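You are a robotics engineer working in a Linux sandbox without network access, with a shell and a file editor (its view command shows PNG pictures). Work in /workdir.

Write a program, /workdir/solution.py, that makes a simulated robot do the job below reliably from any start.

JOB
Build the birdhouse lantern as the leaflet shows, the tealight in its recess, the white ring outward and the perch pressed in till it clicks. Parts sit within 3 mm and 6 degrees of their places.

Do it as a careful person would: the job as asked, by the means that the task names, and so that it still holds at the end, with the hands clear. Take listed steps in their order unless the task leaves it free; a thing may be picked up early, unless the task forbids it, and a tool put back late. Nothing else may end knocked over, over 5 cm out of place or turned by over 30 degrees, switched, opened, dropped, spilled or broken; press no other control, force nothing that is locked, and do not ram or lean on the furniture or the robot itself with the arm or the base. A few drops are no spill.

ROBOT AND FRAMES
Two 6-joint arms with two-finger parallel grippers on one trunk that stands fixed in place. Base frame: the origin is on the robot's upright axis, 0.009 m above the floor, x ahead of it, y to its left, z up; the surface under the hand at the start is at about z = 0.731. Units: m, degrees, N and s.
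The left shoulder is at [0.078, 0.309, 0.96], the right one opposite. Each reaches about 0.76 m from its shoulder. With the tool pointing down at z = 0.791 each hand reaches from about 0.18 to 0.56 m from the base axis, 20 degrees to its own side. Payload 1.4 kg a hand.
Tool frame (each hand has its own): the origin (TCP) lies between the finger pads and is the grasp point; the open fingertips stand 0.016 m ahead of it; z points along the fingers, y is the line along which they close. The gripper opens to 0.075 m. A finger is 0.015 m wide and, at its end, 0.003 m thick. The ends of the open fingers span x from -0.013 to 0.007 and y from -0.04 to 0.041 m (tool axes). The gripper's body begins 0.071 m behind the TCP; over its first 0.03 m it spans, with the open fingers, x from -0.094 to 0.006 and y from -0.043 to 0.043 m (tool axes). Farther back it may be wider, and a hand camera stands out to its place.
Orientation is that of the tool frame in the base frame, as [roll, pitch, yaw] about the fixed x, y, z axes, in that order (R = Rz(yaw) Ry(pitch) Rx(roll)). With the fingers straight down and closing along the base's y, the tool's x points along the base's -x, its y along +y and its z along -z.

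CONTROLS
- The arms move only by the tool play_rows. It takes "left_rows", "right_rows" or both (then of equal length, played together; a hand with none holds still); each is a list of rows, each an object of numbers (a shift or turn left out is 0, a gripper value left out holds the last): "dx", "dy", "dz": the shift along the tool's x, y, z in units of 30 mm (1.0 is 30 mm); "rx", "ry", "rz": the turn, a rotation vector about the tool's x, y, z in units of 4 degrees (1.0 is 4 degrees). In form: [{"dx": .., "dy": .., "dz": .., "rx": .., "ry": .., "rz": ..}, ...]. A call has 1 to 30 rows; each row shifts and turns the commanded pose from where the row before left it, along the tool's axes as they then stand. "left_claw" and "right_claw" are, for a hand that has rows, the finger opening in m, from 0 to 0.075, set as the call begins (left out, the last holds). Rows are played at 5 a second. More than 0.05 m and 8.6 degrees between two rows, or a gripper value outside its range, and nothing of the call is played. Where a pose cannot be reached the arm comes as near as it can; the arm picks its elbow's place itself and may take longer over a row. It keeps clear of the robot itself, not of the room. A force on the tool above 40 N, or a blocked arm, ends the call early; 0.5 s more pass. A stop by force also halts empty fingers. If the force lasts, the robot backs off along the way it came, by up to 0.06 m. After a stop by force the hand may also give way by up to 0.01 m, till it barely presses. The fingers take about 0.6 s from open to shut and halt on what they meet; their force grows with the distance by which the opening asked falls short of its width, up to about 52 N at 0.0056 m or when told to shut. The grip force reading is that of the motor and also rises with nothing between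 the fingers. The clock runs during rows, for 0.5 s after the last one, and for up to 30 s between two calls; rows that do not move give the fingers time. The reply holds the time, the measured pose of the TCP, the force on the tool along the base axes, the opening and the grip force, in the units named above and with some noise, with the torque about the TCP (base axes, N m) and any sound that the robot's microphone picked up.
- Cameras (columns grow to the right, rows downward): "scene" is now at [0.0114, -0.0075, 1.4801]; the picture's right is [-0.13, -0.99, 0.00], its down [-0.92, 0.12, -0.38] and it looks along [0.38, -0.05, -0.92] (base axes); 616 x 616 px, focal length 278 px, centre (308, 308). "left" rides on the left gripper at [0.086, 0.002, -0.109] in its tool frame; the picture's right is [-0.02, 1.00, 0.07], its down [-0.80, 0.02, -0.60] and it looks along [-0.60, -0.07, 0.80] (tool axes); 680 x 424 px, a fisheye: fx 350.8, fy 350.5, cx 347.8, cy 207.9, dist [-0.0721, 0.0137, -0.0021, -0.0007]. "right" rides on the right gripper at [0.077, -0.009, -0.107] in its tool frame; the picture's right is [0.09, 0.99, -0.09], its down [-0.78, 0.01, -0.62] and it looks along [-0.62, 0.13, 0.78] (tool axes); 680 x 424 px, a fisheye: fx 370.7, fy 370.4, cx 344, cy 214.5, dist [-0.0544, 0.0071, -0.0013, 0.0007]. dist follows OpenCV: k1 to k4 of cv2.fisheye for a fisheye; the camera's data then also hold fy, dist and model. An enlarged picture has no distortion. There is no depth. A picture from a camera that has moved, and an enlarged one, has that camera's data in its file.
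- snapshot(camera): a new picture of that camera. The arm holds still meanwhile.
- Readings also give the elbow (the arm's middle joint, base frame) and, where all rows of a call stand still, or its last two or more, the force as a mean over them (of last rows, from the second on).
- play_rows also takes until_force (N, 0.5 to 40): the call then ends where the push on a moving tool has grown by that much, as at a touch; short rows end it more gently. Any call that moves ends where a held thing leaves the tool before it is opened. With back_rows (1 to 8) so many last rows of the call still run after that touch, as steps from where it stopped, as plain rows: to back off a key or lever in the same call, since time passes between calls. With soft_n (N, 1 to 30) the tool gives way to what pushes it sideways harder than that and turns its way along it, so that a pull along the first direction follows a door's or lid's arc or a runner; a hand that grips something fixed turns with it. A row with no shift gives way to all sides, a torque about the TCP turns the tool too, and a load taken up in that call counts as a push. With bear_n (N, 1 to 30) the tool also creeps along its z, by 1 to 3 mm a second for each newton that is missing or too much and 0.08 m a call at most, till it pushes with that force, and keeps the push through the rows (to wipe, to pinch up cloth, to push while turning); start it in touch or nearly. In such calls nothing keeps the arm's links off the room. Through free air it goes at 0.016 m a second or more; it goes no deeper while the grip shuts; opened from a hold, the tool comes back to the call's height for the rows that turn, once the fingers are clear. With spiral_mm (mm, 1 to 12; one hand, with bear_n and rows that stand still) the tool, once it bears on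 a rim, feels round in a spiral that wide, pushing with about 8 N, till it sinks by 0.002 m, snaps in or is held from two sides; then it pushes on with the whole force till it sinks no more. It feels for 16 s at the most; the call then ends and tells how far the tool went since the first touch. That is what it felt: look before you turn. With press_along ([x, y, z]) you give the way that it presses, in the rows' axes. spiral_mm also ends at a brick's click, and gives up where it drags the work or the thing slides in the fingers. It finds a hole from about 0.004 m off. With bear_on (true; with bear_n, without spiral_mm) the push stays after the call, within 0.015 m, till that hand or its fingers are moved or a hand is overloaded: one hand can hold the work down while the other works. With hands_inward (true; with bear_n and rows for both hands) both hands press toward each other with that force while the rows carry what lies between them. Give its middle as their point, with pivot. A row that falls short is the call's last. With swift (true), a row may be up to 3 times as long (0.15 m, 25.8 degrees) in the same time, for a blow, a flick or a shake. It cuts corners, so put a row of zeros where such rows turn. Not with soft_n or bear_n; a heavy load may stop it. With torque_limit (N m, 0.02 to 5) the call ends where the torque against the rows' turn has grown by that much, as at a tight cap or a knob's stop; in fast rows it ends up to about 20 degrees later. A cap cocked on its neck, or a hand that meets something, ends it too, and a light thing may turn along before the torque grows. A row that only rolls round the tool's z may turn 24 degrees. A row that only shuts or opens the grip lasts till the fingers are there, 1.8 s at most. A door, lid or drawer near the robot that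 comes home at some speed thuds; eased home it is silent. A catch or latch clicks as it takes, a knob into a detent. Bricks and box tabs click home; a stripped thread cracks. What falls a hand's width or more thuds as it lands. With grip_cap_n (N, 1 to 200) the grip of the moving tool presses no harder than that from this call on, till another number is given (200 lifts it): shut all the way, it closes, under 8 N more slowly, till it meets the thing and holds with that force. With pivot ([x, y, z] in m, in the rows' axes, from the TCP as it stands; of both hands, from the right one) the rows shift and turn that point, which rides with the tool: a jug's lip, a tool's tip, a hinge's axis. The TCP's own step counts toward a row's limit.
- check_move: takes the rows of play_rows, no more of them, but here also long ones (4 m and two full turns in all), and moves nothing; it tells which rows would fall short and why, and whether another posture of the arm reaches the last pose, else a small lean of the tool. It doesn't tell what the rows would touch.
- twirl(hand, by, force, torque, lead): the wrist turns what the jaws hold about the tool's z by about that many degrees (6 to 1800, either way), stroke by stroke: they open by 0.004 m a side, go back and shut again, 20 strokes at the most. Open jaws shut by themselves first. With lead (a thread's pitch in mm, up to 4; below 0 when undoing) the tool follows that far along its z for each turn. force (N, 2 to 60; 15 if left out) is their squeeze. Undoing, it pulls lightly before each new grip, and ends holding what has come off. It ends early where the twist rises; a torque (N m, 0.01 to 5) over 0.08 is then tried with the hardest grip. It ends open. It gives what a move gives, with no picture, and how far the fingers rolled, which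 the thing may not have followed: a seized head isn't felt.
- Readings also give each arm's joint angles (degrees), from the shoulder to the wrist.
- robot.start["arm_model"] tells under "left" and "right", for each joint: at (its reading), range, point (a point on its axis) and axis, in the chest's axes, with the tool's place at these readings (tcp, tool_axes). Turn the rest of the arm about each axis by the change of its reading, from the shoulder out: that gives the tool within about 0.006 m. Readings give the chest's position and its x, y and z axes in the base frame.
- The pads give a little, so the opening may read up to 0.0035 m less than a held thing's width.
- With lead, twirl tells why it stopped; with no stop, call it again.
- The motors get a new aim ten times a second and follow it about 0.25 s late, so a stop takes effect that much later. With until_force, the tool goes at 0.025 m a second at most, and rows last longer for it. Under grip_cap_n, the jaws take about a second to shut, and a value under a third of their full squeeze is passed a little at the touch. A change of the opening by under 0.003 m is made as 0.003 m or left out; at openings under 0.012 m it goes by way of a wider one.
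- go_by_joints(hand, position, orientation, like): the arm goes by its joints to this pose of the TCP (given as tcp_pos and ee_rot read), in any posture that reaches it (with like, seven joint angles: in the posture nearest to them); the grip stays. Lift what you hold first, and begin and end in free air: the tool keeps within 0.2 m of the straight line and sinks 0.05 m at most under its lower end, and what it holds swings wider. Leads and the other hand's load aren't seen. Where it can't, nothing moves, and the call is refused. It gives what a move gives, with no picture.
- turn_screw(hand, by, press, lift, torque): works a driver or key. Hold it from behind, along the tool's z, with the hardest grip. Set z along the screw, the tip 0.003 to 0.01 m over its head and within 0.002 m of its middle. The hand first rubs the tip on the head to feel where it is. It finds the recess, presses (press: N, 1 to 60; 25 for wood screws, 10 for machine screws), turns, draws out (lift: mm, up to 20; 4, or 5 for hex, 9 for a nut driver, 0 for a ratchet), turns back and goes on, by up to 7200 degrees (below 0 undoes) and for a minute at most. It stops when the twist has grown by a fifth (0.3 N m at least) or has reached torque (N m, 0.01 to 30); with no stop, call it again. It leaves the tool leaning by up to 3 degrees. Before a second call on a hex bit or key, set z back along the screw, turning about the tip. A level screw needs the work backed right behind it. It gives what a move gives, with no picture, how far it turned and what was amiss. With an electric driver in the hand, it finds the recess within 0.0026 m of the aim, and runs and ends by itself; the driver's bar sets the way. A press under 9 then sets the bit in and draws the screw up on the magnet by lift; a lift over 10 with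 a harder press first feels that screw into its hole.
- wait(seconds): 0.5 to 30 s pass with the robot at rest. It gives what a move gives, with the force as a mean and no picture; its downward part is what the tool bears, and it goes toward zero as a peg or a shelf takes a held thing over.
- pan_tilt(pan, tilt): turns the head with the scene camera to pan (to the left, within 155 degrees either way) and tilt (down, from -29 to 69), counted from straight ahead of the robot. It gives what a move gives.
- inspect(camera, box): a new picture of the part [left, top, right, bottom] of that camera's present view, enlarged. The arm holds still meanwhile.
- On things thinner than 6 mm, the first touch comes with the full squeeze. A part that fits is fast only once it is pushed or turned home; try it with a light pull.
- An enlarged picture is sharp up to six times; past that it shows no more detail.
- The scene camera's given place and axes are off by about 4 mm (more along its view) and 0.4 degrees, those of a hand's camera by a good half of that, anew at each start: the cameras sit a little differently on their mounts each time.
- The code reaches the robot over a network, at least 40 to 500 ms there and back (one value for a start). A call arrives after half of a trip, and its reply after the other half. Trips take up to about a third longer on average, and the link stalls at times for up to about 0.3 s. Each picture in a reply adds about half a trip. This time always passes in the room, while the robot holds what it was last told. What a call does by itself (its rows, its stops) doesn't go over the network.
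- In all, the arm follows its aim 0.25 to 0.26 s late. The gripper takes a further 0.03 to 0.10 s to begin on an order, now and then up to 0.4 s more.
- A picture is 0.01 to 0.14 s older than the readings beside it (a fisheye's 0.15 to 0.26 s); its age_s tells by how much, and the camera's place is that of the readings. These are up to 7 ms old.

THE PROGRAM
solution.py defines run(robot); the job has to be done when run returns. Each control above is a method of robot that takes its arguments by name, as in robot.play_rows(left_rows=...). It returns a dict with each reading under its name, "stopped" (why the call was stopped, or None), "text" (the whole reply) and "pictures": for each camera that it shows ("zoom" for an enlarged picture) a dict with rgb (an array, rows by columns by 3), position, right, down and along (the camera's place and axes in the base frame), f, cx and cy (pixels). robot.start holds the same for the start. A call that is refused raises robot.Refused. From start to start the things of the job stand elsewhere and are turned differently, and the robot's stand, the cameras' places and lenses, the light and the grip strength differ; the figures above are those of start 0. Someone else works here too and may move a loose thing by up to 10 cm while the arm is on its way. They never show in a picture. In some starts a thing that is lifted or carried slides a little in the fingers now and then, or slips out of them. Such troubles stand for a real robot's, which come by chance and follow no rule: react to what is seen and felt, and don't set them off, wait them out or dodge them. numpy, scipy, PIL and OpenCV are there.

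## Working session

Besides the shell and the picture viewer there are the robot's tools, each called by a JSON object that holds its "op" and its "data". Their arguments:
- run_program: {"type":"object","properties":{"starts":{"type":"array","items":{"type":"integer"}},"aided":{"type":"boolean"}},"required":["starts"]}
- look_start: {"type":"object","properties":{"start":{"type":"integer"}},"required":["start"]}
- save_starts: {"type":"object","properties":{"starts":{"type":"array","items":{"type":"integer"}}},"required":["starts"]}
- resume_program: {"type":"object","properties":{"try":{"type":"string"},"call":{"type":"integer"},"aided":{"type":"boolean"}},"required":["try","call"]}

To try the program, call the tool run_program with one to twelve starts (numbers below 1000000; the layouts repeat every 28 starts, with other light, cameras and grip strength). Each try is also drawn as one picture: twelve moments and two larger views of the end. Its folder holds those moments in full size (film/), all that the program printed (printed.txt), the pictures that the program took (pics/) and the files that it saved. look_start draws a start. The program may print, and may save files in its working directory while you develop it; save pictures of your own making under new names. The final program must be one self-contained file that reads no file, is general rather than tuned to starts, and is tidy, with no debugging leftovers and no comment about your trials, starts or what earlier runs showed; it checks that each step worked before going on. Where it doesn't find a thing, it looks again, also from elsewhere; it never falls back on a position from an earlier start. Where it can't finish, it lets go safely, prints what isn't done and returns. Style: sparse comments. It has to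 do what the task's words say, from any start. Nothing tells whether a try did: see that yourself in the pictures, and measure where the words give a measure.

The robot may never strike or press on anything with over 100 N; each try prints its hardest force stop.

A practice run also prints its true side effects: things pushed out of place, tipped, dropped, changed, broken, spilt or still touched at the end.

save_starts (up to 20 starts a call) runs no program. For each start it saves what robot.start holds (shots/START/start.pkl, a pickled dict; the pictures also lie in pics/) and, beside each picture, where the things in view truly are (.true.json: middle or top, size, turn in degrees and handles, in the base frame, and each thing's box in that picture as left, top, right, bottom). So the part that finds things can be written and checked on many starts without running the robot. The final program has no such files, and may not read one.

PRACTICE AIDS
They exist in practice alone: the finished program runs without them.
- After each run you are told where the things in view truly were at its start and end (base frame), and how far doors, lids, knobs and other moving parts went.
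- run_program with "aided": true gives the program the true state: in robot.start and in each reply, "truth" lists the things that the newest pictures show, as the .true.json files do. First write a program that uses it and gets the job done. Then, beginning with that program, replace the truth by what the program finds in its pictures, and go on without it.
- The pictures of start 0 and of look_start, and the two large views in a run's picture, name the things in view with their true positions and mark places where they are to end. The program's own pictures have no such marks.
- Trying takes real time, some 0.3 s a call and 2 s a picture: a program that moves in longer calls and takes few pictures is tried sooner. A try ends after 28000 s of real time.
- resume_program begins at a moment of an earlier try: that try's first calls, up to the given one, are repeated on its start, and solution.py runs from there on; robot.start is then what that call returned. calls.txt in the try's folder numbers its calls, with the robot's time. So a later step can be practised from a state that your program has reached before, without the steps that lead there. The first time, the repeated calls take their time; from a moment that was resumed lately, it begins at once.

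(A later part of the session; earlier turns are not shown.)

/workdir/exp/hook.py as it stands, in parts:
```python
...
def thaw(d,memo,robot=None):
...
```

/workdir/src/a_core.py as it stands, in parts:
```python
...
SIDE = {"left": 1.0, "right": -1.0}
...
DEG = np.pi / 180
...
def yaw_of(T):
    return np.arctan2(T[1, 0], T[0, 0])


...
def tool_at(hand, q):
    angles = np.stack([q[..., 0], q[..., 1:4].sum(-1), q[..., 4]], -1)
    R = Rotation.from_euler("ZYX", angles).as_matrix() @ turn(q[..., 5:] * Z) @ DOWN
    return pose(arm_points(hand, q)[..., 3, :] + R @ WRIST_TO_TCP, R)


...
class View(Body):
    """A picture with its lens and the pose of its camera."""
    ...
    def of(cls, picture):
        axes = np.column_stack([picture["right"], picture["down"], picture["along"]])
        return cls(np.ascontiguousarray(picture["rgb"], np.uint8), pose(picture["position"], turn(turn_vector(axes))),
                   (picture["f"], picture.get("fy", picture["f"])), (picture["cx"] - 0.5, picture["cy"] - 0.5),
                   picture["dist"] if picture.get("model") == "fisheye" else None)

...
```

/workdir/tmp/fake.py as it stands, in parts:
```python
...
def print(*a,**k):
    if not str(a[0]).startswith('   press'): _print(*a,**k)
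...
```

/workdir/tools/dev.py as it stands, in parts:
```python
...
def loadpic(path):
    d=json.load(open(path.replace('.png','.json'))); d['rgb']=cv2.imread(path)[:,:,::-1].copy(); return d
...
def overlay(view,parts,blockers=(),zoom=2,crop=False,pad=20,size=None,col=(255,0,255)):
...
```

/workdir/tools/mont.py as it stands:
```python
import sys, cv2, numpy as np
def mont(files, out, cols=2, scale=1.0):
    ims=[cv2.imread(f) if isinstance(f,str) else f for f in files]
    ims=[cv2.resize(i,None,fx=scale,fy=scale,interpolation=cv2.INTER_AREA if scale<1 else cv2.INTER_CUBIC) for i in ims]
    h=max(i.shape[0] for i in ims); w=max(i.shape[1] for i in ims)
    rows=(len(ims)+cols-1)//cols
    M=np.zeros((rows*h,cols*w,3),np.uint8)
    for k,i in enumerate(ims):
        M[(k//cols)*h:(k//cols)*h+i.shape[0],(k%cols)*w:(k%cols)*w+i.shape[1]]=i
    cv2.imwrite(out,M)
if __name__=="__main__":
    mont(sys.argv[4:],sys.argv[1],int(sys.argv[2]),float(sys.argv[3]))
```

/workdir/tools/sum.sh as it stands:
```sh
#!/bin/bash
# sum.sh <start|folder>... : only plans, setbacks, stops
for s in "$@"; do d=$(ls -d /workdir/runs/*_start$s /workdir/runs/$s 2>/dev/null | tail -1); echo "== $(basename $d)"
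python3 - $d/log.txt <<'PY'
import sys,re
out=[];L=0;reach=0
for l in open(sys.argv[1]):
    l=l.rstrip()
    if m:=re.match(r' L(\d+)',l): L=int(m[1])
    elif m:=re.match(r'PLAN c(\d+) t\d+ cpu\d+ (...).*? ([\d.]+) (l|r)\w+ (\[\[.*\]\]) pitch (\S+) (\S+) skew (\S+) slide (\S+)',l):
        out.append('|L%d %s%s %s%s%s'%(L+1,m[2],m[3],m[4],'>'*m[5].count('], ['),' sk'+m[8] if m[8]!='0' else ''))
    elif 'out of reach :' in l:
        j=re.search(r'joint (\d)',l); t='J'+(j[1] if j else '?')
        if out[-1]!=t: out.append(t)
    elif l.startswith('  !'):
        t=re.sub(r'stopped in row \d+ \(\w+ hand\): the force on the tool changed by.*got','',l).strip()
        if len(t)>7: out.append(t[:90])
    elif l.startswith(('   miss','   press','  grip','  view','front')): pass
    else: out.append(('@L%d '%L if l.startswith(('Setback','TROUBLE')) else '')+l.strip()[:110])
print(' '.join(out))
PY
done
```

{"op": "run_program", "data": {"starts": [26,1,8,22]}}

```text
start 26: the program ran to its end; ended at 207 s after 67 calls; force stops 0; side effects: none; picture: runs/038_start26/film.png
truly, at the start (base frame, m): birdhouse floor middle [0.341, -0.016, 0.755], turned 88.0 degrees; corner post middle [0.496, 0.281, 0.796], turned 109.0 degrees; corner post middle [0.557, 0.302, 0.796], turned -161.0 degrees; corner post middle [0.515, 0.225, 0.796], turned -166.0 degrees; corner post middle [0.577, 0.246, 0.796], turned -161.0 degrees; entrance wall middle [0.575, -0.2, 0.813], turned -100.0 degrees; low wall middle [0.513, -0.189, 0.791], turned 80.0 degrees; low wall middle [0.494, -0.298, 0.791], turned 80.0 degrees; gable wall middle [0.556, -0.309, 0.813], turned -100.0 degrees; roof middle [0.387, 0.192, 0.784], turned -83.0 degrees; wooden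 bird middle [0.526, 0.024, 0.771], turned 6.0 degrees; battery tealight middle [0.779, 0.181, 0.765], turned 104.0 degrees; perch middle [0.484, -0.019, 0.754], turned -125.0 degrees; wall rack middle [0.537, -0.249, 0.756], turned -100.0 degrees; post rack middle [0.552, 0.217, 0.755], turned -71.0 degrees; warp roller middle [0.365, 0.462, 0.763], turned -20.0 degrees
truly, at the end (base frame, m): birdhouse floor middle [0.341, -0.016, 0.755], turned 88.0 degrees; corner post middle [0.496, 0.281, 0.796], turned 109.0 degrees; corner post middle [0.557, 0.302, 0.796], turned -161.0 degrees; corner post middle [0.515, 0.225, 0.796], turned -166.0 degrees; corner post middle [0.577, 0.246, 0.796], turned -161.0 degrees; entrance wall middle [0.575, -0.2, 0.813], turned -100.0 degrees; low wall middle [0.513, -0.189, 0.791], turned 80.0 degrees; low wall middle [0.494, -0.298, 0.791], turned 80.0 degrees; gable wall middle [0.556, -0.309, 0.813], turned -100.0 degrees; roof middle [0.387, 0.192, 0.784], turned -83.0 degrees; wooden bird middle [0.526, 0.024, 0.771], turned 6.0 degrees; battery tealight middle [0.779, 0.181, 0.765], turned 104.0 degrees; perch middle [0.484, -0.019, 0.754], turned -125.0 degrees; napkin holder middle [0.352, -0.495, 0.76], turned -96.0 degrees; warp roller middle [0.365, 0.462, 0.763], turned -20.0 degrees; bead cup middle [0.378, 0.621, 0.758], turned -51.0 degrees

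start 1: the program ran to its end; ended at 708 s after 640 calls; force stops 0; side effects: none; picture: runs/038_start1/film.png
truly, at the start (base frame, m): birdhouse floor middle [0.312, 0.074, 0.741], turned -172.0 degrees; corner post middle [0.413, 0.413, 0.786], turned -91.0 degrees; corner post middle [0.484, 0.412, 0.786], turned 179.0 degrees; corner post middle [0.413, 0.349, 0.786], turned 89.0 degrees; corner post middle [0.483, 0.348, 0.786], turned 179.0 degrees; entrance wall middle [0.566, 0.025, 0.804], turned -96.0 degrees; low wall middle [0.499, 0.032, 0.781], turned -97.0 degrees; low wall middle [0.484, -0.087, 0.781], turned 84.0 degrees; gable wall middle [0.552, -0.094, 0.804], turned -96.0 degrees; roof middle [0.258, 0.255, 0.773], turned 101.0 degrees; wooden bird middle [0.357, 0.3, 0.759], turned -86.0 degrees; battery tealight middle [0.503, 0.152, 0.752], turned -139.0 degrees; perch middle [0.33, -0.057, 0.74], turned -73.0 degrees; napkin holder middle [0.412, -0.383, 0.747], turned -79.0 degrees; post rack middle [0.448, 0.327, 0.741], turned -91.0 degrees; warp roller middle [0.273, 0.441, 0.748], turned -18.0 degrees
truly, at the end (base frame, m): birdhouse floor middle [0.313, 0.081, 0.741], turned -168.0 degrees; corner post middle [0.251, 0.113, 0.786], turned 100.0 degrees; corner post middle [0.355, 0.136, 0.786], turned 15.0 degrees; corner post middle [0.27, 0.025, 0.786], turned -165.0 degrees; corner post middle [0.375, 0.048, 0.786], turned -79.0 degrees; entrance wall middle [0.323, 0.037, 0.816], turned 12.0 degrees; low wall middle [0.365, 0.092, 0.793], turned -78.0 degrees; low wall middle [0.26, 0.07, 0.793], turned 103.0 degrees; gable wall middle [0.304, 0.124, 0.816], turned -168.0 degrees; roof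 middle [0.313, 0.082, 0.866], turned 12.0 degrees; wooden bird middle [0.308, 0.08, 0.919], turned 13.0 degrees; battery tealight middle [0.312, 0.081, 0.764], turned -100.0 degrees; perch middle [0.327, 0.018, 0.792], turned 12.0 degrees; warp roller middle [0.183, 0.434, 0.748], turned -6.0 degrees; warp roller middle [0.273, 0.441, 0.748], turned -18.0 degrees; bead cup middle [0.208, 0.696, 0.744], turned -130.0 degrees

start 8: the program ran to its end; ended at 10 s after 9 calls; force stops 0; side effects: none; picture: runs/038_start8/film.png
truly, at the start (base frame, m): birdhouse floor middle [0.474, -0.013, 0.739], turned 169.0 degrees; corner post middle [0.572, 0.253, 0.78], turned -15.0 degrees; corner post middle [0.634, 0.231, 0.78], turned 161.0 degrees; corner post middle [0.552, 0.197, 0.78], turned 70.0 degrees; corner post middle [0.613, 0.175, 0.78], turned 160.0 degrees; entrance wall middle [0.514, -0.189, 0.797], turned -102.0 degrees; low wall middle [0.452, -0.175, 0.775], turned 78.0 degrees; low wall middle [0.428, -0.282, 0.775], turned 78.0 degrees; gable wall middle [0.49, -0.296, 0.797], turned -102.0 degrees; roof middle [0.436, 0.208, 0.768], turned 66.0 degrees; wooden bird middle [0.313, 0.257, 0.755], turned -144.0 degrees; battery tealight middle [0.244, -0.146, 0.749], turned 129.0 degrees; perch middle [0.383, -0.174, 0.738], turned -108.0 degrees; warp roller middle [0.365, 0.462, 0.747], turned -5.0 degrees; bead cup middle [0.433, 0.61, 0.742], turned -150.0 degrees; warp roller middle [0.483, 0.375, 0.747], turned -18.0 degrees
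truly, at the end (base frame, m): birdhouse floor middle [0.474, -0.013, 0.739], turned 169.0 degrees; corner post middle [0.572, 0.253, 0.78], turned -15.0 degrees; corner post middle [0.634, 0.231, 0.78], turned 161.0 degrees; corner post middle [0.552, 0.197, 0.78], turned 70.0 degrees; corner post middle [0.613, 0.175, 0.78], turned 160.0 degrees; entrance wall middle [0.514, -0.189, 0.797], turned -102.0 degrees; low wall middle [0.452, -0.175, 0.775], turned 78.0 degrees; low wall middle [0.428, -0.282, 0.775], turned 78.0 degrees; gable wall middle [0.49, -0.296, 0.797], turned -102.0 degrees; roof middle [0.436, 0.208, 0.768], turned 66.0 degrees; wooden bird middle [0.313, 0.257, 0.755], turned -144.0 degrees; battery tealight middle [0.244, -0.146, 0.749], turned 129.0 degrees; perch middle [0.383, -0.174, 0.738], turned -108.0 degrees; napkin holder middle [0.267, -0.49, 0.744], turned -102.0 degrees; warp roller middle [0.365, 0.462, 0.747], turned -5.0 degrees

start 22: the program ran to its end; ended at 398 s after 313 calls; force stops 0; side effects: bh light is still touched; picture: runs/038_start22/film.png
truly, at the start (base frame, m): birdhouse floor middle [0.427, 0.008, 0.75], turned 3.0 degrees; corner post middle [0.483, 0.328, 0.789], turned 105.0 degrees; corner post middle [0.542, 0.343, 0.789], turned 104.0 degrees; corner post middle [0.498, 0.274, 0.789], turned -84.0 degrees; corner post middle [0.557, 0.29, 0.789], turned 11.0 degrees; entrance wall middle [0.62, -0.136, 0.805], turned -82.0 degrees; low wall middle [0.561, -0.144, 0.784], turned 98.0 degrees; low wall middle [0.576, -0.247, 0.784], turned 98.0 degrees; gable wall middle [0.635, -0.239, 0.805], turned -82.0 degrees; roof middle [0.368, 0.216, 0.778], turned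 44.0 degrees; wooden bird middle [0.389, -0.241, 0.765], turned -15.0 degrees; battery tealight middle [0.742, 0.388, 0.76], turned -110.0 degrees; perch middle [0.541, -0.055, 0.749], turned -82.0 degrees; warp roller middle [0.247, 0.441, 0.759], turned 3.0 degrees; warp roller middle [0.358, 0.445, 0.759], turned 25.0 degrees; bead cup middle [0.256, 0.621, 0.753], turned -121.0 degrees
truly, at the end (base frame, m): birdhouse floor middle [0.427, 0.008, 0.75], turned 3.0 degrees; corner post middle [0.483, 0.328, 0.789], turned 105.0 degrees; corner post middle [0.542, 0.343, 0.789], turned 104.0 degrees; corner post middle [0.498, 0.274, 0.789], turned -84.0 degrees; corner post middle [0.557, 0.29, 0.789], turned 11.0 degrees; entrance wall middle [0.62, -0.136, 0.805], turned -82.0 degrees; low wall middle [0.561, -0.144, 0.784], turned 98.0 degrees; low wall middle [0.576, -0.247, 0.784], turned 98.0 degrees; gable wall middle [0.635, -0.239, 0.805], turned -82.0 degrees; roof middle [0.368, 0.216, 0.778], turned 44.0 degrees; wooden bird middle [0.389, -0.241, 0.765], turned -15.0 degrees; battery tealight middle [0.096, 0.545, 1.039], turned -84.0 degrees; perch middle [0.541, -0.055, 0.749], turned -82.0 degrees; warp roller middle [0.247, 0.441, 0.759], turned 3.0 degrees; bead cup middle [0.256, 0.621, 0.753], turned -121.0 degrees; thumb nut middle [0.254, 0.713, 0.75], turned -100.0 degrees
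```

```bash
cd /workdir && sed -i "s/' sk'+m\[8\] if m\[8\]!='0' else ''))/(' sk'+m[8] if m[8]!='0' else '')+'_'*('RELAY' in l)))/" tools/sum.sh && tools/sum.sh 26 1 8 22
```

```text
== 038_start26
@L0 Setback: the tealight is out of reach @L0 Setback: the tealight is out of reach @L0 Setback: the tealight is out of reach @L0 Setback: the tealight is out of reach @L0 Setback: the tealight is out of reach @L0 Setback: the tealight is out of reach @L0 Setback: the tealight is out of reach UNDONE ['tealight', 'post', 'low wall', 'entrance wall', 'gable wall', 'perch', 'roof', 'bird'] END calls 67 scale 0.991 level 0.7400
== 038_start1
|L1 tea0.2 l @L1 Setback: the tealight is not where it was |L2 tea0.2 l |L10 pos0.0 l |L18 pos0.0 l |L26 pos0.0 l |L34 pos0.0 l |L42 low0.1 r |L50 low0.2 l |L64 ent3.0 l sk5 |L72 gab1.8 r |L80 per4.6 l_ |L85 per1.6 r !c541 heard: snap |L98 roo0.8 l |L106 bir0.0 l UNDONE [] END calls 640 scale 1.076 level 0.7305
== 038_start8
lf.take_stock() ~~~~~~~~~~~~~~~^^ File "solution.py", line 2134, in take_stock site.parts = survey.kit() ~~~~~~~~~~^^ File "solution.py", line 1108, in kit scores[kind], group = self.wall_rack(floor.scale) if kind == "wall rack" else self.post_rack(floor.scale) ~~~~~~~~~~~~~~^^^^^^^^^^^^^ File "solution.py", line 1092, in wall_rack parts = best_first(found)[0][1] ~~~~~~~~~~~~~~~~~^^^ IndexError: list index out of range  UNDONE [] END calls 9 scale 1.000 level 0.7400
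== 038_start22
DRAG c17 tealight left [-58.  16.] dragged [13.6 4.9 -2.0 | 0.0 -0.0 -13.7] DRAG c37 tealight left [-60.   0.] dragged [-58.4 -0.6 -1.3 | -0.0 0.0 0.8] |L3 tea1.3 l @L30 Setback: the tealight does not go in @L30 Setback: the tealight is out of reach @L30 Setback: the tealight is out of reach @L30 Setback: the tealight is out of reach @L30 Setback: the tealight is out of reach @L30 Setback: the tealight is out of reach @L30 Setback: the tealight is out of reach UNDONE ['tealight', 'post', 'low wall', 'entrance wall', 'gable wall', 'perch', 'roof', 'bird'] END calls 313 scale 0.927 level 0.7378
```

```bash
cd /workdir && cat tools/dev.py | head -70; cat tmp/surv.py; ls runs/038_start8/pics; cat src/d_fit.py
```

```text
import os
os.environ['OPENBLAS_NUM_THREADS']='1'
import sys,glob,pickle,json,os,time
sys.path.insert(0,'/workdir/tools')
from mont import mont
for _f in sorted(glob.glob('/workdir/src/*.py')): exec(compile(open(_f).read(),_f,'exec'))
np.set_printoptions(precision=4,suppress=True,linewidth=200)
def tool_of(r,h):
    return pose(r[h+'_tcp_pos'],Rotation.from_euler('xyz',r[h+'_ee_rot'],degrees=True).as_matrix())
def loadpic(path):
    d=json.load(open(path.replace('.png','.json'))); d['rgb']=cv2.imread(path)[:,:,::-1].copy(); return d
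def rectify(view,T,xr,yr,ppm=5,scale=1.0,grid=10):
    "plane z=0 of T; ranges in nominal mm"
    xs=np.arange(xr[0],xr[1],1/ppm); ys=np.arange(yr[1],yr[0],-1/ppm)
    A,B=np.meshgrid(xs,ys); P=np.stack([A,B,0*A],-1)*scale/1000
    uv=view.project(P@T[:3,:3].T+T[:3,3]).astype('f4')
    im=cv2.remap(view.rgb[:,:,::-1].copy(),uv,None,cv2.INTER_CUBIC); ov=im.copy()
    if grid:
        for x in range(int(np.ceil(xr[0]/grid))*grid,int(xr[1]),grid):
            u=int((x-xr[0])*ppm); cv2.line(ov,(u,0),(u,9999),(255,0,0),1); cv2.putText(ov,str(x),(u+1,12),0,0.4,(255,0,0),1); cv2.putText(im,str(x),(u+1,12),0,0.4,(255,0,0),1)
        for y in range(int(np.ceil(yr[0]/grid))*grid,int(yr[1]),grid):
            v=int((yr[1]-y)*ppm); cv2.line(ov,(0,v),(9999,v),(255,0,0),1); cv2.putText(ov,str(y),(1,v-2),0,0.4,(255,0,0),1); cv2.putText(im,str(y),(1,v-2),0,0.4,(255,0,0),1)
    return cv2.addWeighted(im,0.7,ov,0.3,0)
def overlay(view,parts,blockers=(),zoom=2,crop=False,pad=20,size=None,col=(255,0,255)):
    im=view.rgb[:,:,::-1]; lo=np.zeros(2,int)
    if crop:
        uv=view.project(np.concatenate([p.corners for p in (parts if crop is True else crop)]))
        lo=np.clip(uv.min(0)-pad,0,view.size-8).astype(int); hi=np.maximum(np.clip(uv.max(0)+pad,0,view.size).astype(int),lo+8); im=im[lo[1]:hi[1],lo[0]:hi[0]]
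    if size: zoom=size/max(im.shape[:2])
    im=cv2.resize(np.ascontiguousarray(im),None,fx=zoom,fy=zoom,interpolation=cv2.INTER_CUBIC)
    for p in parts:
        t=Track(view,p,list(parts)+list(blockers))
        if not len(t.edges): continue
        uv,half,n=t.image_edges()
        for a,h in zip(uv,half):
            q=[tuple(int(v) for v in np.round(((a+sg*0.5*h-lo+0.5)*zoom-0.5)*16)) for sg in (1,-1)]
            cv2.line(im,q[0],q[1],col,1,cv2.LINE_AA,4)
    return im
def mm(g): return '[%5.1f %5.1f %5.1f mm %5.2f %5.2f %5.2f d]'%(*(g[:3]*1000),*(g[3:6]/DEG))

def truth_parts(s):
    T=json.load(open(f'/workdir/shots/{s%28}/pics/000_scene.true.json'))['things']
    g=lambda n:[t for t in T if t['name']==n]
    f=g('birdhouse floor')[0]; sc=(f['size'][0]/0.150+f['size'][1]/0.134)/2; z0=f['foot_top_z'][0]
    P={}
    def add(key,shape,c,z,yaw,off=(0,0,0)): P[key]=Part(shape,upright([c[0],c[1],z0+z*sc],yaw*DEG)@pose(np.array(off)*sc),sc)
    add('floor','floor',f['centre'],0,f['yaw'])
    ps=g('corner post'); c=np.array([p['centre'] for p in ps]); d=(c[2]+c[3]-c[0]-c[1])
    add('post rack','post rack',c.mean(0),0,np.arctan2(d[1],d[0])/DEG,(0.05,0,0))
    for i,p in enumerate(ps): add(f'post {i}','post',p['centre'],0.016,p['yaw']+180)
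    ws=g('low wall')+g('gable wall')+g('entrance wall')
    add('wall rack','wall rack',np.mean([w['centre'] for w in ws],0),0,ws[-1]['yaw'],(0,0.0015,0))
    for k,w in zip(('low wall 0','low wall 1','gable wall','entrance wall'),ws): add(k,w['name'],w['centre'],0.005,w['yaw'],(0,0.003*(w['tilt']>92),0))
    t=g('roof')[0]; add('roof','roof',t['centre'],0,t['yaw'])
    t=g('wooden bird')[0]; add('bird','bird',t['centre'],0,t['yaw'],(0.0047,0,0))
    t=g('battery tealight')[0]; add('tealight','tealight',t['centre'],0,0)
    t=g('perch')[0]; add('perch','perch',t['centre'],0.007,t['yaw']+90,(0.0165,0,0))
    return P,sc,z0

def shapefit(make,free,items,iters=(2,1.5,1,.7,.5,.3,.3),minsup=0.4,par=None):
    "make(**par)->{kind:Shape}; items: (list of (view,part,blockers), doubts)"
    import inspect
    par={**{k:float(p.default) for k,p in inspect.signature(make).parameters.items()},**(par or {})}; free=free.split() if free else list(par); n=len(free); p0=dict(par)
    homes=[{b:b.seat for b in D} for _,D in items]
    for sp in iters:
        base=make(**par); dE={k:[] for k in base}
        for k in free:
            for eps in (0.01,-0.01,0.002):
                alt=make(**{**par,k:par[k]+eps})
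                if all(alt[j].edges.shape==base[j].edges.shape and abs(alt[j].edges[:,0]-base[j].edges[:,0]).max()<3e-4 for j in base): break
exec(open('/workdir/tools/dev.py').read())
ims=[]
for f in sys.argv[1:]:
    t=time.time(); S,L,P,sc,s=load_survey(f); w=S.wide; ps=S.kit(); bad=[]
    for p in ps:
        q=min((q for q in P.values() if q.kind==p.kind),key=lambda q:norm(q.origin-p.origin)); g=gap(q.T,p.T); a=wrap(g[5]/DEG,{**SYMMETRY,'wall rack':180,'post rack':360}.get(p.kind,360))
        if norm(g[:3])>.02 or abs(a)>8: bad.append('%s %.0f/%.0f'%(p.kind,norm(g[:3])*1000,a))
    print(s,'%.3f'%(ps[0].scale/sc),*['%s %.2f'%(k[:4],v) for k,v in S.scores.items()],len(L),'%.0fs'%(time.time()-t),bad,flush=True)
    pickle.dump((ps,L,z0),open(f'tmp/kit{s%28}.pkl','wb')) if 0 else None
    ims.append(overlay(w,ps+L,zoom=1)[60:430])
mont(ims,'tmp/a.png',3)
000_left.json
000_left.png
000_right.json
000_right.png
000_scene.json
000_scene.png
004_scene.json
004_scene.png
005_zoom.json
005_zoom.png
006_zoom.json
006_zoom.png
007_zoom.json
007_zoom.png
008_zoom.json
008_zoom.png
009_zoom.json
009_zoom.png
010_zoom.json
010_zoom.png


# ---------------------------------------------------------------- fitting shapes to pictures

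# hue, its range (degrees), and the least and most saturation
COLOURS = {"red": (0, 16, 0.52, 1), "yellow": (45, 14, 0.62, 1), "green": (103, 25, 0.4, 1), "teal": (166, 24, 0.35, 1),
           "blue": (218, 18, 0.38, 1), "brown": (20, 13, 0.3, 0.62), "white": (0, 180, 0, 0.42)}


def paint_map(rgb, colour):
    hue, reach, pale, full = COLOURS[colour]
    h, s, v = np.moveaxis(cv2.cvtColor(rgb.astype(np.float32) / 255, cv2.COLOR_RGB2HSV), -1, 0)
    if colour == "white":
        return np.clip((full - s) / 0.35, 0, 1) * np.clip((v - 0.35) / 0.55, 0, 1)
    light = 0.78 if colour == "brown" else 1
    misses = [(abs(wrap(h - hue, 360)) - reach) / 10, (pale - s) / 0.12, (s - full) / 0.12, (0.15 - v) / 0.1, (v - light) / 0.2]
    return np.clip(1 - np.max(misses, 0), 0, 1)


def sample(image, uv):
    flat = uv.reshape(len(uv), -1, 2).astype(np.float32)
    values = cv2.remap(image, flat, None, cv2.INTER_LINEAR, borderMode=cv2.BORDER_REPLICATE)
    return values.reshape(uv.shape[:-1] + image.shape[2:])


class Track:
    """The edges of one part that one picture should show."""

    def __init__(self, view, part, blockers=(), most=None):
        self.view, self.part = view, part
        edges = part.shape.edges
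        sight = unit(part.local(view.origin) - edges[:, 0])
        along, a, b = np.einsum("ni,nki->kn", sight, unit(edges[:, 1:]))
        sharp = (edges[:, 2] * edges[:, 3]).sum(1) < 0.8
        k = np.flatnonzero(np.where(sharp, np.maximum(a, b) > 0.05, a * b < 0) & (abs(along) < 0.98))
        k = k[view.sees(part.place(edges[k, 0]), 2)]
        if most and len(k):
            run = np.cumsum(norm(edges[k, 1]))
            k = k[np.unique(np.searchsorted(run, np.arange(most) * 0.618 % 1 * run[-1]))]
        for other in blockers:
            k = k[~other.hides(part.place(edges[k, 0]), view.origin)]
        self.edges, self.outline, self.colours = edges[k], (a * b < 0)[k], part.shape.colours[k]
        self.density = view.density(part.middle)
        self.support, self.extent = 0.0, (2 * norm(edges[k, 1]) * np.sqrt(1 - along[k] ** 2)).sum()

    def image_edges(self):
        """Pixels of the edge pieces, their half lengths, and normals that point off the part."""
        middle, half, a, b = self.edges.transpose(1, 0, 2)
        uv, end, outside = self.view.project(self.part.place([middle, middle + half, middle + 1e-4 * (a + b)]))
        normal = unit(end - uv)[:, ::-1] * (1, -1)
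        return uv, end - uv, normal * np.where((normal * (outside - uv)).sum(1) < 0, -1, 1)[:, None]

    def search(self, spread):
        """Looks across each edge piece for changes of colour, about spread (m) to either side."""
        self.spread = max(spread * self.density, 0.8)
        self.uv, half, self.normal = self.image_edges()
        step = max(0.5, self.spread / 6)
        count = int(3 * self.spread / step) + 4
        steps = np.arange(-count, count + 1) * step
        probes = (self.uv[:, None, None] + steps[:, None, None] * self.normal[:, None, None]
                  + np.linspace(-0.7, 0.7, 5)[:, None] * half[:, None, None])
        profile = sample(self.view.colours, probes).mean(2)
        slope = norm(profile[:, 2:] - profile[:, :-2])
        before, here, after = slope[:, :-2], slope[:, 1:-1], slope[:, 2:]
        peak = (here >= before) & (here > after)
        self.offsets = steps[2:-2] + step / 2 * (after - before) / np.maximum(2 * here - before - after, 1e-6) * peak
        self.strength = peak * here ** 2 / (here ** 2 + 2.5 ** 2) * np.sqrt(np.minimum(here, 30) / 30)
        self.length = np.minimum(norm(half) / self.density / 0.0025, 1)

    def misses(self):
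        """How far each piece is from its likeliest edge, and the weight of that."""
        moved = self.view.project(self.part.place(self.edges[:, 0])) - self.uv
        misses = self.offsets - (moved * self.normal).sum(1)[:, None]
        odds = self.strength * np.exp(-0.5 * (misses / self.spread) ** 2)
        self.hits = np.minimum(odds.max(1) / 0.3, 1)
        self.support = np.average(self.hits, weights=self.length)
        share = odds.max(1) / (odds.sum(1) + 0.08)
        weights = share * self.length / (self.spread ** 2 + (4e-4 * self.density) ** 2)
        return misses[np.arange(len(misses)), odds.argmax(1)], weights

    def flow(self, body):
        """How the pieces move in the picture for a step of the body."""
        sign = (body in self.part.chain) - (body in self.view.chain)
        if not sign:
            return np.zeros((len(self.edges), 2, 6))
        points = self.part.place(self.edges[:, 0])
        moved = self.view.project(points + 1e-5 * np.eye(3)[:, None]) - self.view.project(points)
        pull = sign * moved.transpose(1, 2, 0) / 1e-5
        return np.concatenate([pull, np.cross((points - body.origin)[:, None], pull)], -1)

    def rates(self, body):
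        return np.einsum("ni,nij->nj", self.normal, self.flow(body))

    def paint(self):
        """The share of the outline that has the part's own colour just inside it."""
        uv, _, normal = self.image_edges()
        inside = uv - normal * max(1.5, 0.0012 * self.density)
        shares = [np.maximum(paint_map(sample(self.view.rgb, inside[None, k]), colour)[0], 0.6 * (colour == "white"))
                  for colour in COLOURS if (k := self.outline & (self.colours == colour)).any()]
        return np.concatenate(shares).mean() if shares else 1.0


def fit(tracks, doubts, spreads, homes=None):
    """Moves the bodies in doubts till the tracks lie on their pictures' edges; gives their new covariance.

    A key of doubts is a body, or a tuple of bodies that share a covariance. homes holds the seats that the doubts
    are centred on, where these aren't the present ones.
    """
    bodies = [body for key in doubts for body in (key if isinstance(key, tuple) else [key])]
    homes = [Body((homes or {}).get(b, b.seat), b.parent) for b in bodies]
    H = prior = np.linalg.inv(block_diag(*doubts.values()))
    tracks = [t for t in tracks if len(t.edges)]
    for spread in spreads if tracks else ():
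        for track in tracks:
            track.search(spread / 1000)
        J = np.vstack([np.hstack([t.rates(b) for b in bodies]) for t in tracks])
        for _ in range(4):
            miss, weights = np.hstack([t.misses() for t in tracks])
            away = gap(np.array([home.T for home in homes]), np.array([b.T for b in bodies])).ravel()
            H = prior + J.T @ (J * weights[:, None])
            for body, step in zip(bodies, np.linalg.solve(H, J.T @ (weights * miss) - prior @ away).reshape(-1, 6)):
                body.put(nudged(body.T, step))
    return np.linalg.inv(H)


def harmonics(double):
    return np.stack([double.real, double.imag, (double ** 2).real, (double ** 2).imag])


class Chart:
    """A picture's edge directions and paints, prepared for sliding outlines over them."""

    def __init__(self, view):
        self.view = view
        gx, gy = (cv2.Sobel(view.colours, cv2.CV_32F, *d, scale=1 / 8) for d in ((1, 0), (0, 1)))
        double = ((gx + 1j * gy) ** 2).sum(-1)
        power = abs(double)
        weight = power / (power + 3.0 ** 2) * (np.minimum(power, 400) / 400) ** 0.15
        layers = [*(harmonics(double / (power + 1e-6)) * weight), *(paint_map(view.rgb, c) for c in COLOURS)]
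        self.layers = np.array([cv2.GaussianBlur(layer, (0, 0), 1.2) for layer in layers], np.float32)
        self.padded, self.border, self.spots = self.layers, 0, {}

    def slide(self, tracks, reach):
        """How well the tracks agree with the picture at each shift of up to reach pixels."""
        if self.border < 2 * reach:
            self.border = 2 * reach + 8
            self.padded = np.pad(self.layers, ((0, 0), (self.border,) * 2, (self.border,) * 2))
        windows = sliding_window_view(self.padded, (2 * reach + 1,) * 2, (1, 2))
        terms = []
        for track in tracks:
            uv, _, normal = track.image_edges()
            for layer, weights in enumerate(harmonics((normal @ (1, 1j)) ** 2)):
                terms.append(np.c_[np.full(len(uv), layer), uv, weights / 2])
            for layer, colour in enumerate(COLOURS, 4):
                k = track.outline & (track.colours == colour)
                for side, weight in ((-1.5, 0.6), (2.5, -0.3)) if k.any() else ():
                    terms.append(np.c_[np.full(k.sum(), layer), uv[k] + side * normal[k], np.full(k.sum(), weight)])
        terms = np.concatenate(terms)
        terms = terms[np.all((terms[:, 1:3] > -reach) & (terms[:, 1:3] < self.view.size - 1 + reach), 1)]
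        layer, u, v = np.round(terms[:, :3] + np.array([0, 1, 1]) * (self.border - reach)).astype(int).T
        total = np.tensordot(terms[:, 3].astype(np.float32), windows[layer, v, u], 1)
        return total / max(sum(len(t.edges) for t in tracks), 30)

    def patches(self, colour, width, count=400):
        """The pixels where the clearest patches of that colour and about that width are."""
        if (colour, width) not in self.spots:
            paint = self.layers[4 + list(COLOURS).index(colour)]
            scores = cv2.GaussianBlur(paint, (0, 0), 0.3 * width) - 0.9 * cv2.GaussianBlur(paint, (0, 0), 0.7 * width)
            v, u = np.nonzero((scores >= cv2.dilate(scores, np.ones((7, 7), np.uint8))) & (scores > 0.03))
            self.spots[colour, width] = np.c_[u, v][np.argsort(-scores[v, u])[:count]]
        return self.spots[colour, width]


@functools.lru_cache(5)
def chart_of(view, factor):
    return Chart(view.shrunk(factor))


def search(view, parts, body, doubt, blockers=(), span=100):
    """Tries the poses of body that its doubt allows, with the parts about span pixels wide; gives the best score."""
    corners = np.concatenate([p.corners for p in parts])
    width = norm(np.ptp(corners, axis=0)) * 0.75 * view.density(corners.mean(0))
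    factor = min(2 ** (round(2 * np.log2(span / width)) / 2), 1)
    chart, home = chart_of(view, factor), body.T
    tracks = [t for p in parts if len((t := Track(chart.view, p, blockers, 30 + 60 // len(parts))).edges)]
    if sum(len(t.edges) for t in tracks) < 6:
        return 0.0
    root = np.linalg.cholesky(doubt)
    flow = np.concatenate([t.flow(body) for t in tracks]) @ root
    shift = flow.mean(0)
    gain = shift.T @ np.linalg.inv(shift @ shift.T + 0.3 * np.eye(2))
    _, sizes, modes = np.linalg.svd((flow @ (np.eye(6) - gain @ shift)).reshape(-1, 6), full_matrices=False)
    counts = np.round(1.25 * sizes / np.sqrt(len(flow))).astype(int)
    trials = grid(*(np.arange(-n, n + 1) * 2.5 / (n + 0.5) for n in counts))
    reach = int(3 * np.linalg.norm(shift, 2)) + 2
    offsets = grid(*[np.arange(-reach, reach + 1)] * 2)[:, ::-1] @ gain.T
    results = []
    for trial in trials[norm(trials) < 2.6] @ modes @ (np.eye(6) - gain @ shift):
        body.put(nudged(home, root @ trial))
        scores = chart.slide(tracks, reach).ravel() - 0.003 * (norm(offsets) ** 2 + trial @ trial)
        results.append((scores.max(), trial + offsets[scores.argmax()]))
    score, step = max(results, key=lambda result: result[0])
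    body.put(nudged(home, root @ step))
    return score
```

```bash
cd /workdir && grep -n "def load_survey" -A14 tools/dev.py; grep -n "def load_look" -A10 tools/dev.py; cat >> tools/dev.py <<'EOF'
def run_survey(run,first=None):
    "site and survey pictures from a run's pics folder"
    d=(glob.glob(f'/workdir/runs/{run}') or sorted(glob.glob(f'/workdir/runs/*_start{run}')))[-1]
    job=thaw(pickle.load(open(d+'/end.pkl','rb')),{}); fs=sorted(glob.glob(d+'/pics/*.png'))
    k=[i for i,f in enumerate(fs) if f.endswith('scene.png')][1:][first or 0]
    views=[View.of(loadpic(f)) for f in fs[k:k+7]]
    for a in job.site.arms: a.seat=tool_at(a.hand, np.array([82 * SIDE[a.hand], -20, 18, -20, 0, 0]) * DEG)
    return job,views[0],views[1:],int(d.split('start')[-1])
EOF
cat > tmp/s1.py <<'EOF'
exec(open('/workdir/tools/dev.py').read())
ims=[]
for r in ('038_start8','038_start26'):
    job,w,tiles,s=run_survey(r); site=job.site
    print(r,[(l.origin,yaw_of(l.T)/DEG) for l in site.leaflets],[(p.kind,p.origin) for p in site.parts if not p.parent])
    ims.append(overlay(w,site.parts+site.leaflets,zoom=1.3)[80:520])
mont(ims,'tmp/a.png',2)
EOF
python3 tmp/s1.py
```

```text
99:def load_survey(f,level=None):
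100-    f=rundir(f.replace('runs/','')); s=int(f.split('start')[1]); P,sc,z0=truth_parts(s)
101-    if os.path.exists(f+'/data.pkl'):
102-        d=pickle.load(open(f+'/data.pkl','rb')); ps=[d['scene']]+d['tiles']
103-    else: ps=[loadpic(p) for p in sorted(glob.glob(f+'/pics/*.png'))[3:10]]
104-    w,*tiles=[View.of(p) for p in ps]; L=find_leaflets(w,level or z0)
105-    return Survey(w,tiles,level or z0,[Part('plate',np.eye(4))]+L),L,P,sc,s
106-def look_items(run,ns,kinds,joint=False,least=0.15):
107-    "items for shapefit from saved looks"
108-    items=[]
109-    for n in ns:
110-        job,(views,parts,unsure,*more)=load_look(run,n); s=job.site; s.study(views,parts,unsure,*more); B=[*s.things,*s.arms]
111-        if joint:
112-            for v in views: v.ride(None)
113-            items.append(([(v,p,B) for v in views for p in parts],{**{v:v.doubt([3,3,3,1,1,1]) for v in views},**{p:leeway(p) for p in parts}})); continue
98:def load_look(r,n): return thaw(pickle.load(open(rundir(r)+'/look%03d.pkl'%int(n),'rb')),{})
99-def load_survey(f,level=None):
100-    f=rundir(f.replace('runs/','')); s=int(f.split('start')[1]); P,sc,z0=truth_parts(s)
101-    if os.path.exists(f+'/data.pkl'):
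102-        d=pickle.load(open(f+'/data.pkl','rb')); ps=[d['scene']]+d['tiles']
103-    else: ps=[loadpic(p) for p in sorted(glob.glob(f+'/pics/*.png'))[3:10]]
104-    w,*tiles=[View.of(p) for p in ps]; L=find_leaflets(w,level or z0)
105-    return Survey(w,tiles,level or z0,[Part('plate',np.eye(4))]+L),L,P,sc,s
106-def look_items(run,ns,kinds,joint=False,least=0.15):
107-    "items for shapefit from saved looks"
108-    items=[]
038_start8 [(array([ 0.4812, -0.7609,  0.74  ]), np.float64(-113.83200664071677)), (array([0.735 , 0.5534, 0.74  ]), np.float64(-100.80484421679586)), (array([0.6159, 0.0309, 0.74  ]), np.float64(-104.27817329879997)), (array([ 0.4133, -0.3534,  0.74  ]), np.float64(-93.17918680020361))] []
038_start26 [(array([ 0.617 , -0.7516,  0.74  ]), np.float64(-96.3031632721754)), (array([0.7238, 0.5992, 0.74  ]), np.float64(-108.70003559319842)), (array([ 0.6471, -0.0701,  0.74  ]), np.float64(-100.29074730266636))] [('floor', array([ 0.342 , -0.0197,  0.74  ])), ('roof', array([0.3895, 0.1892, 0.74  ])), ('wall rack', array([ 0.5372, -0.255 ,  0.74  ])), ('post rack', array([0.5562, 0.2137, 0.74  ])), ('bird', array([0.5331, 0.0204, 0.74  ])), ('perch', array([ 0.4991, -0.0329,  0.747 ])), ('tealight', array([0.7843, 0.1768, 0.74  ]))]
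```

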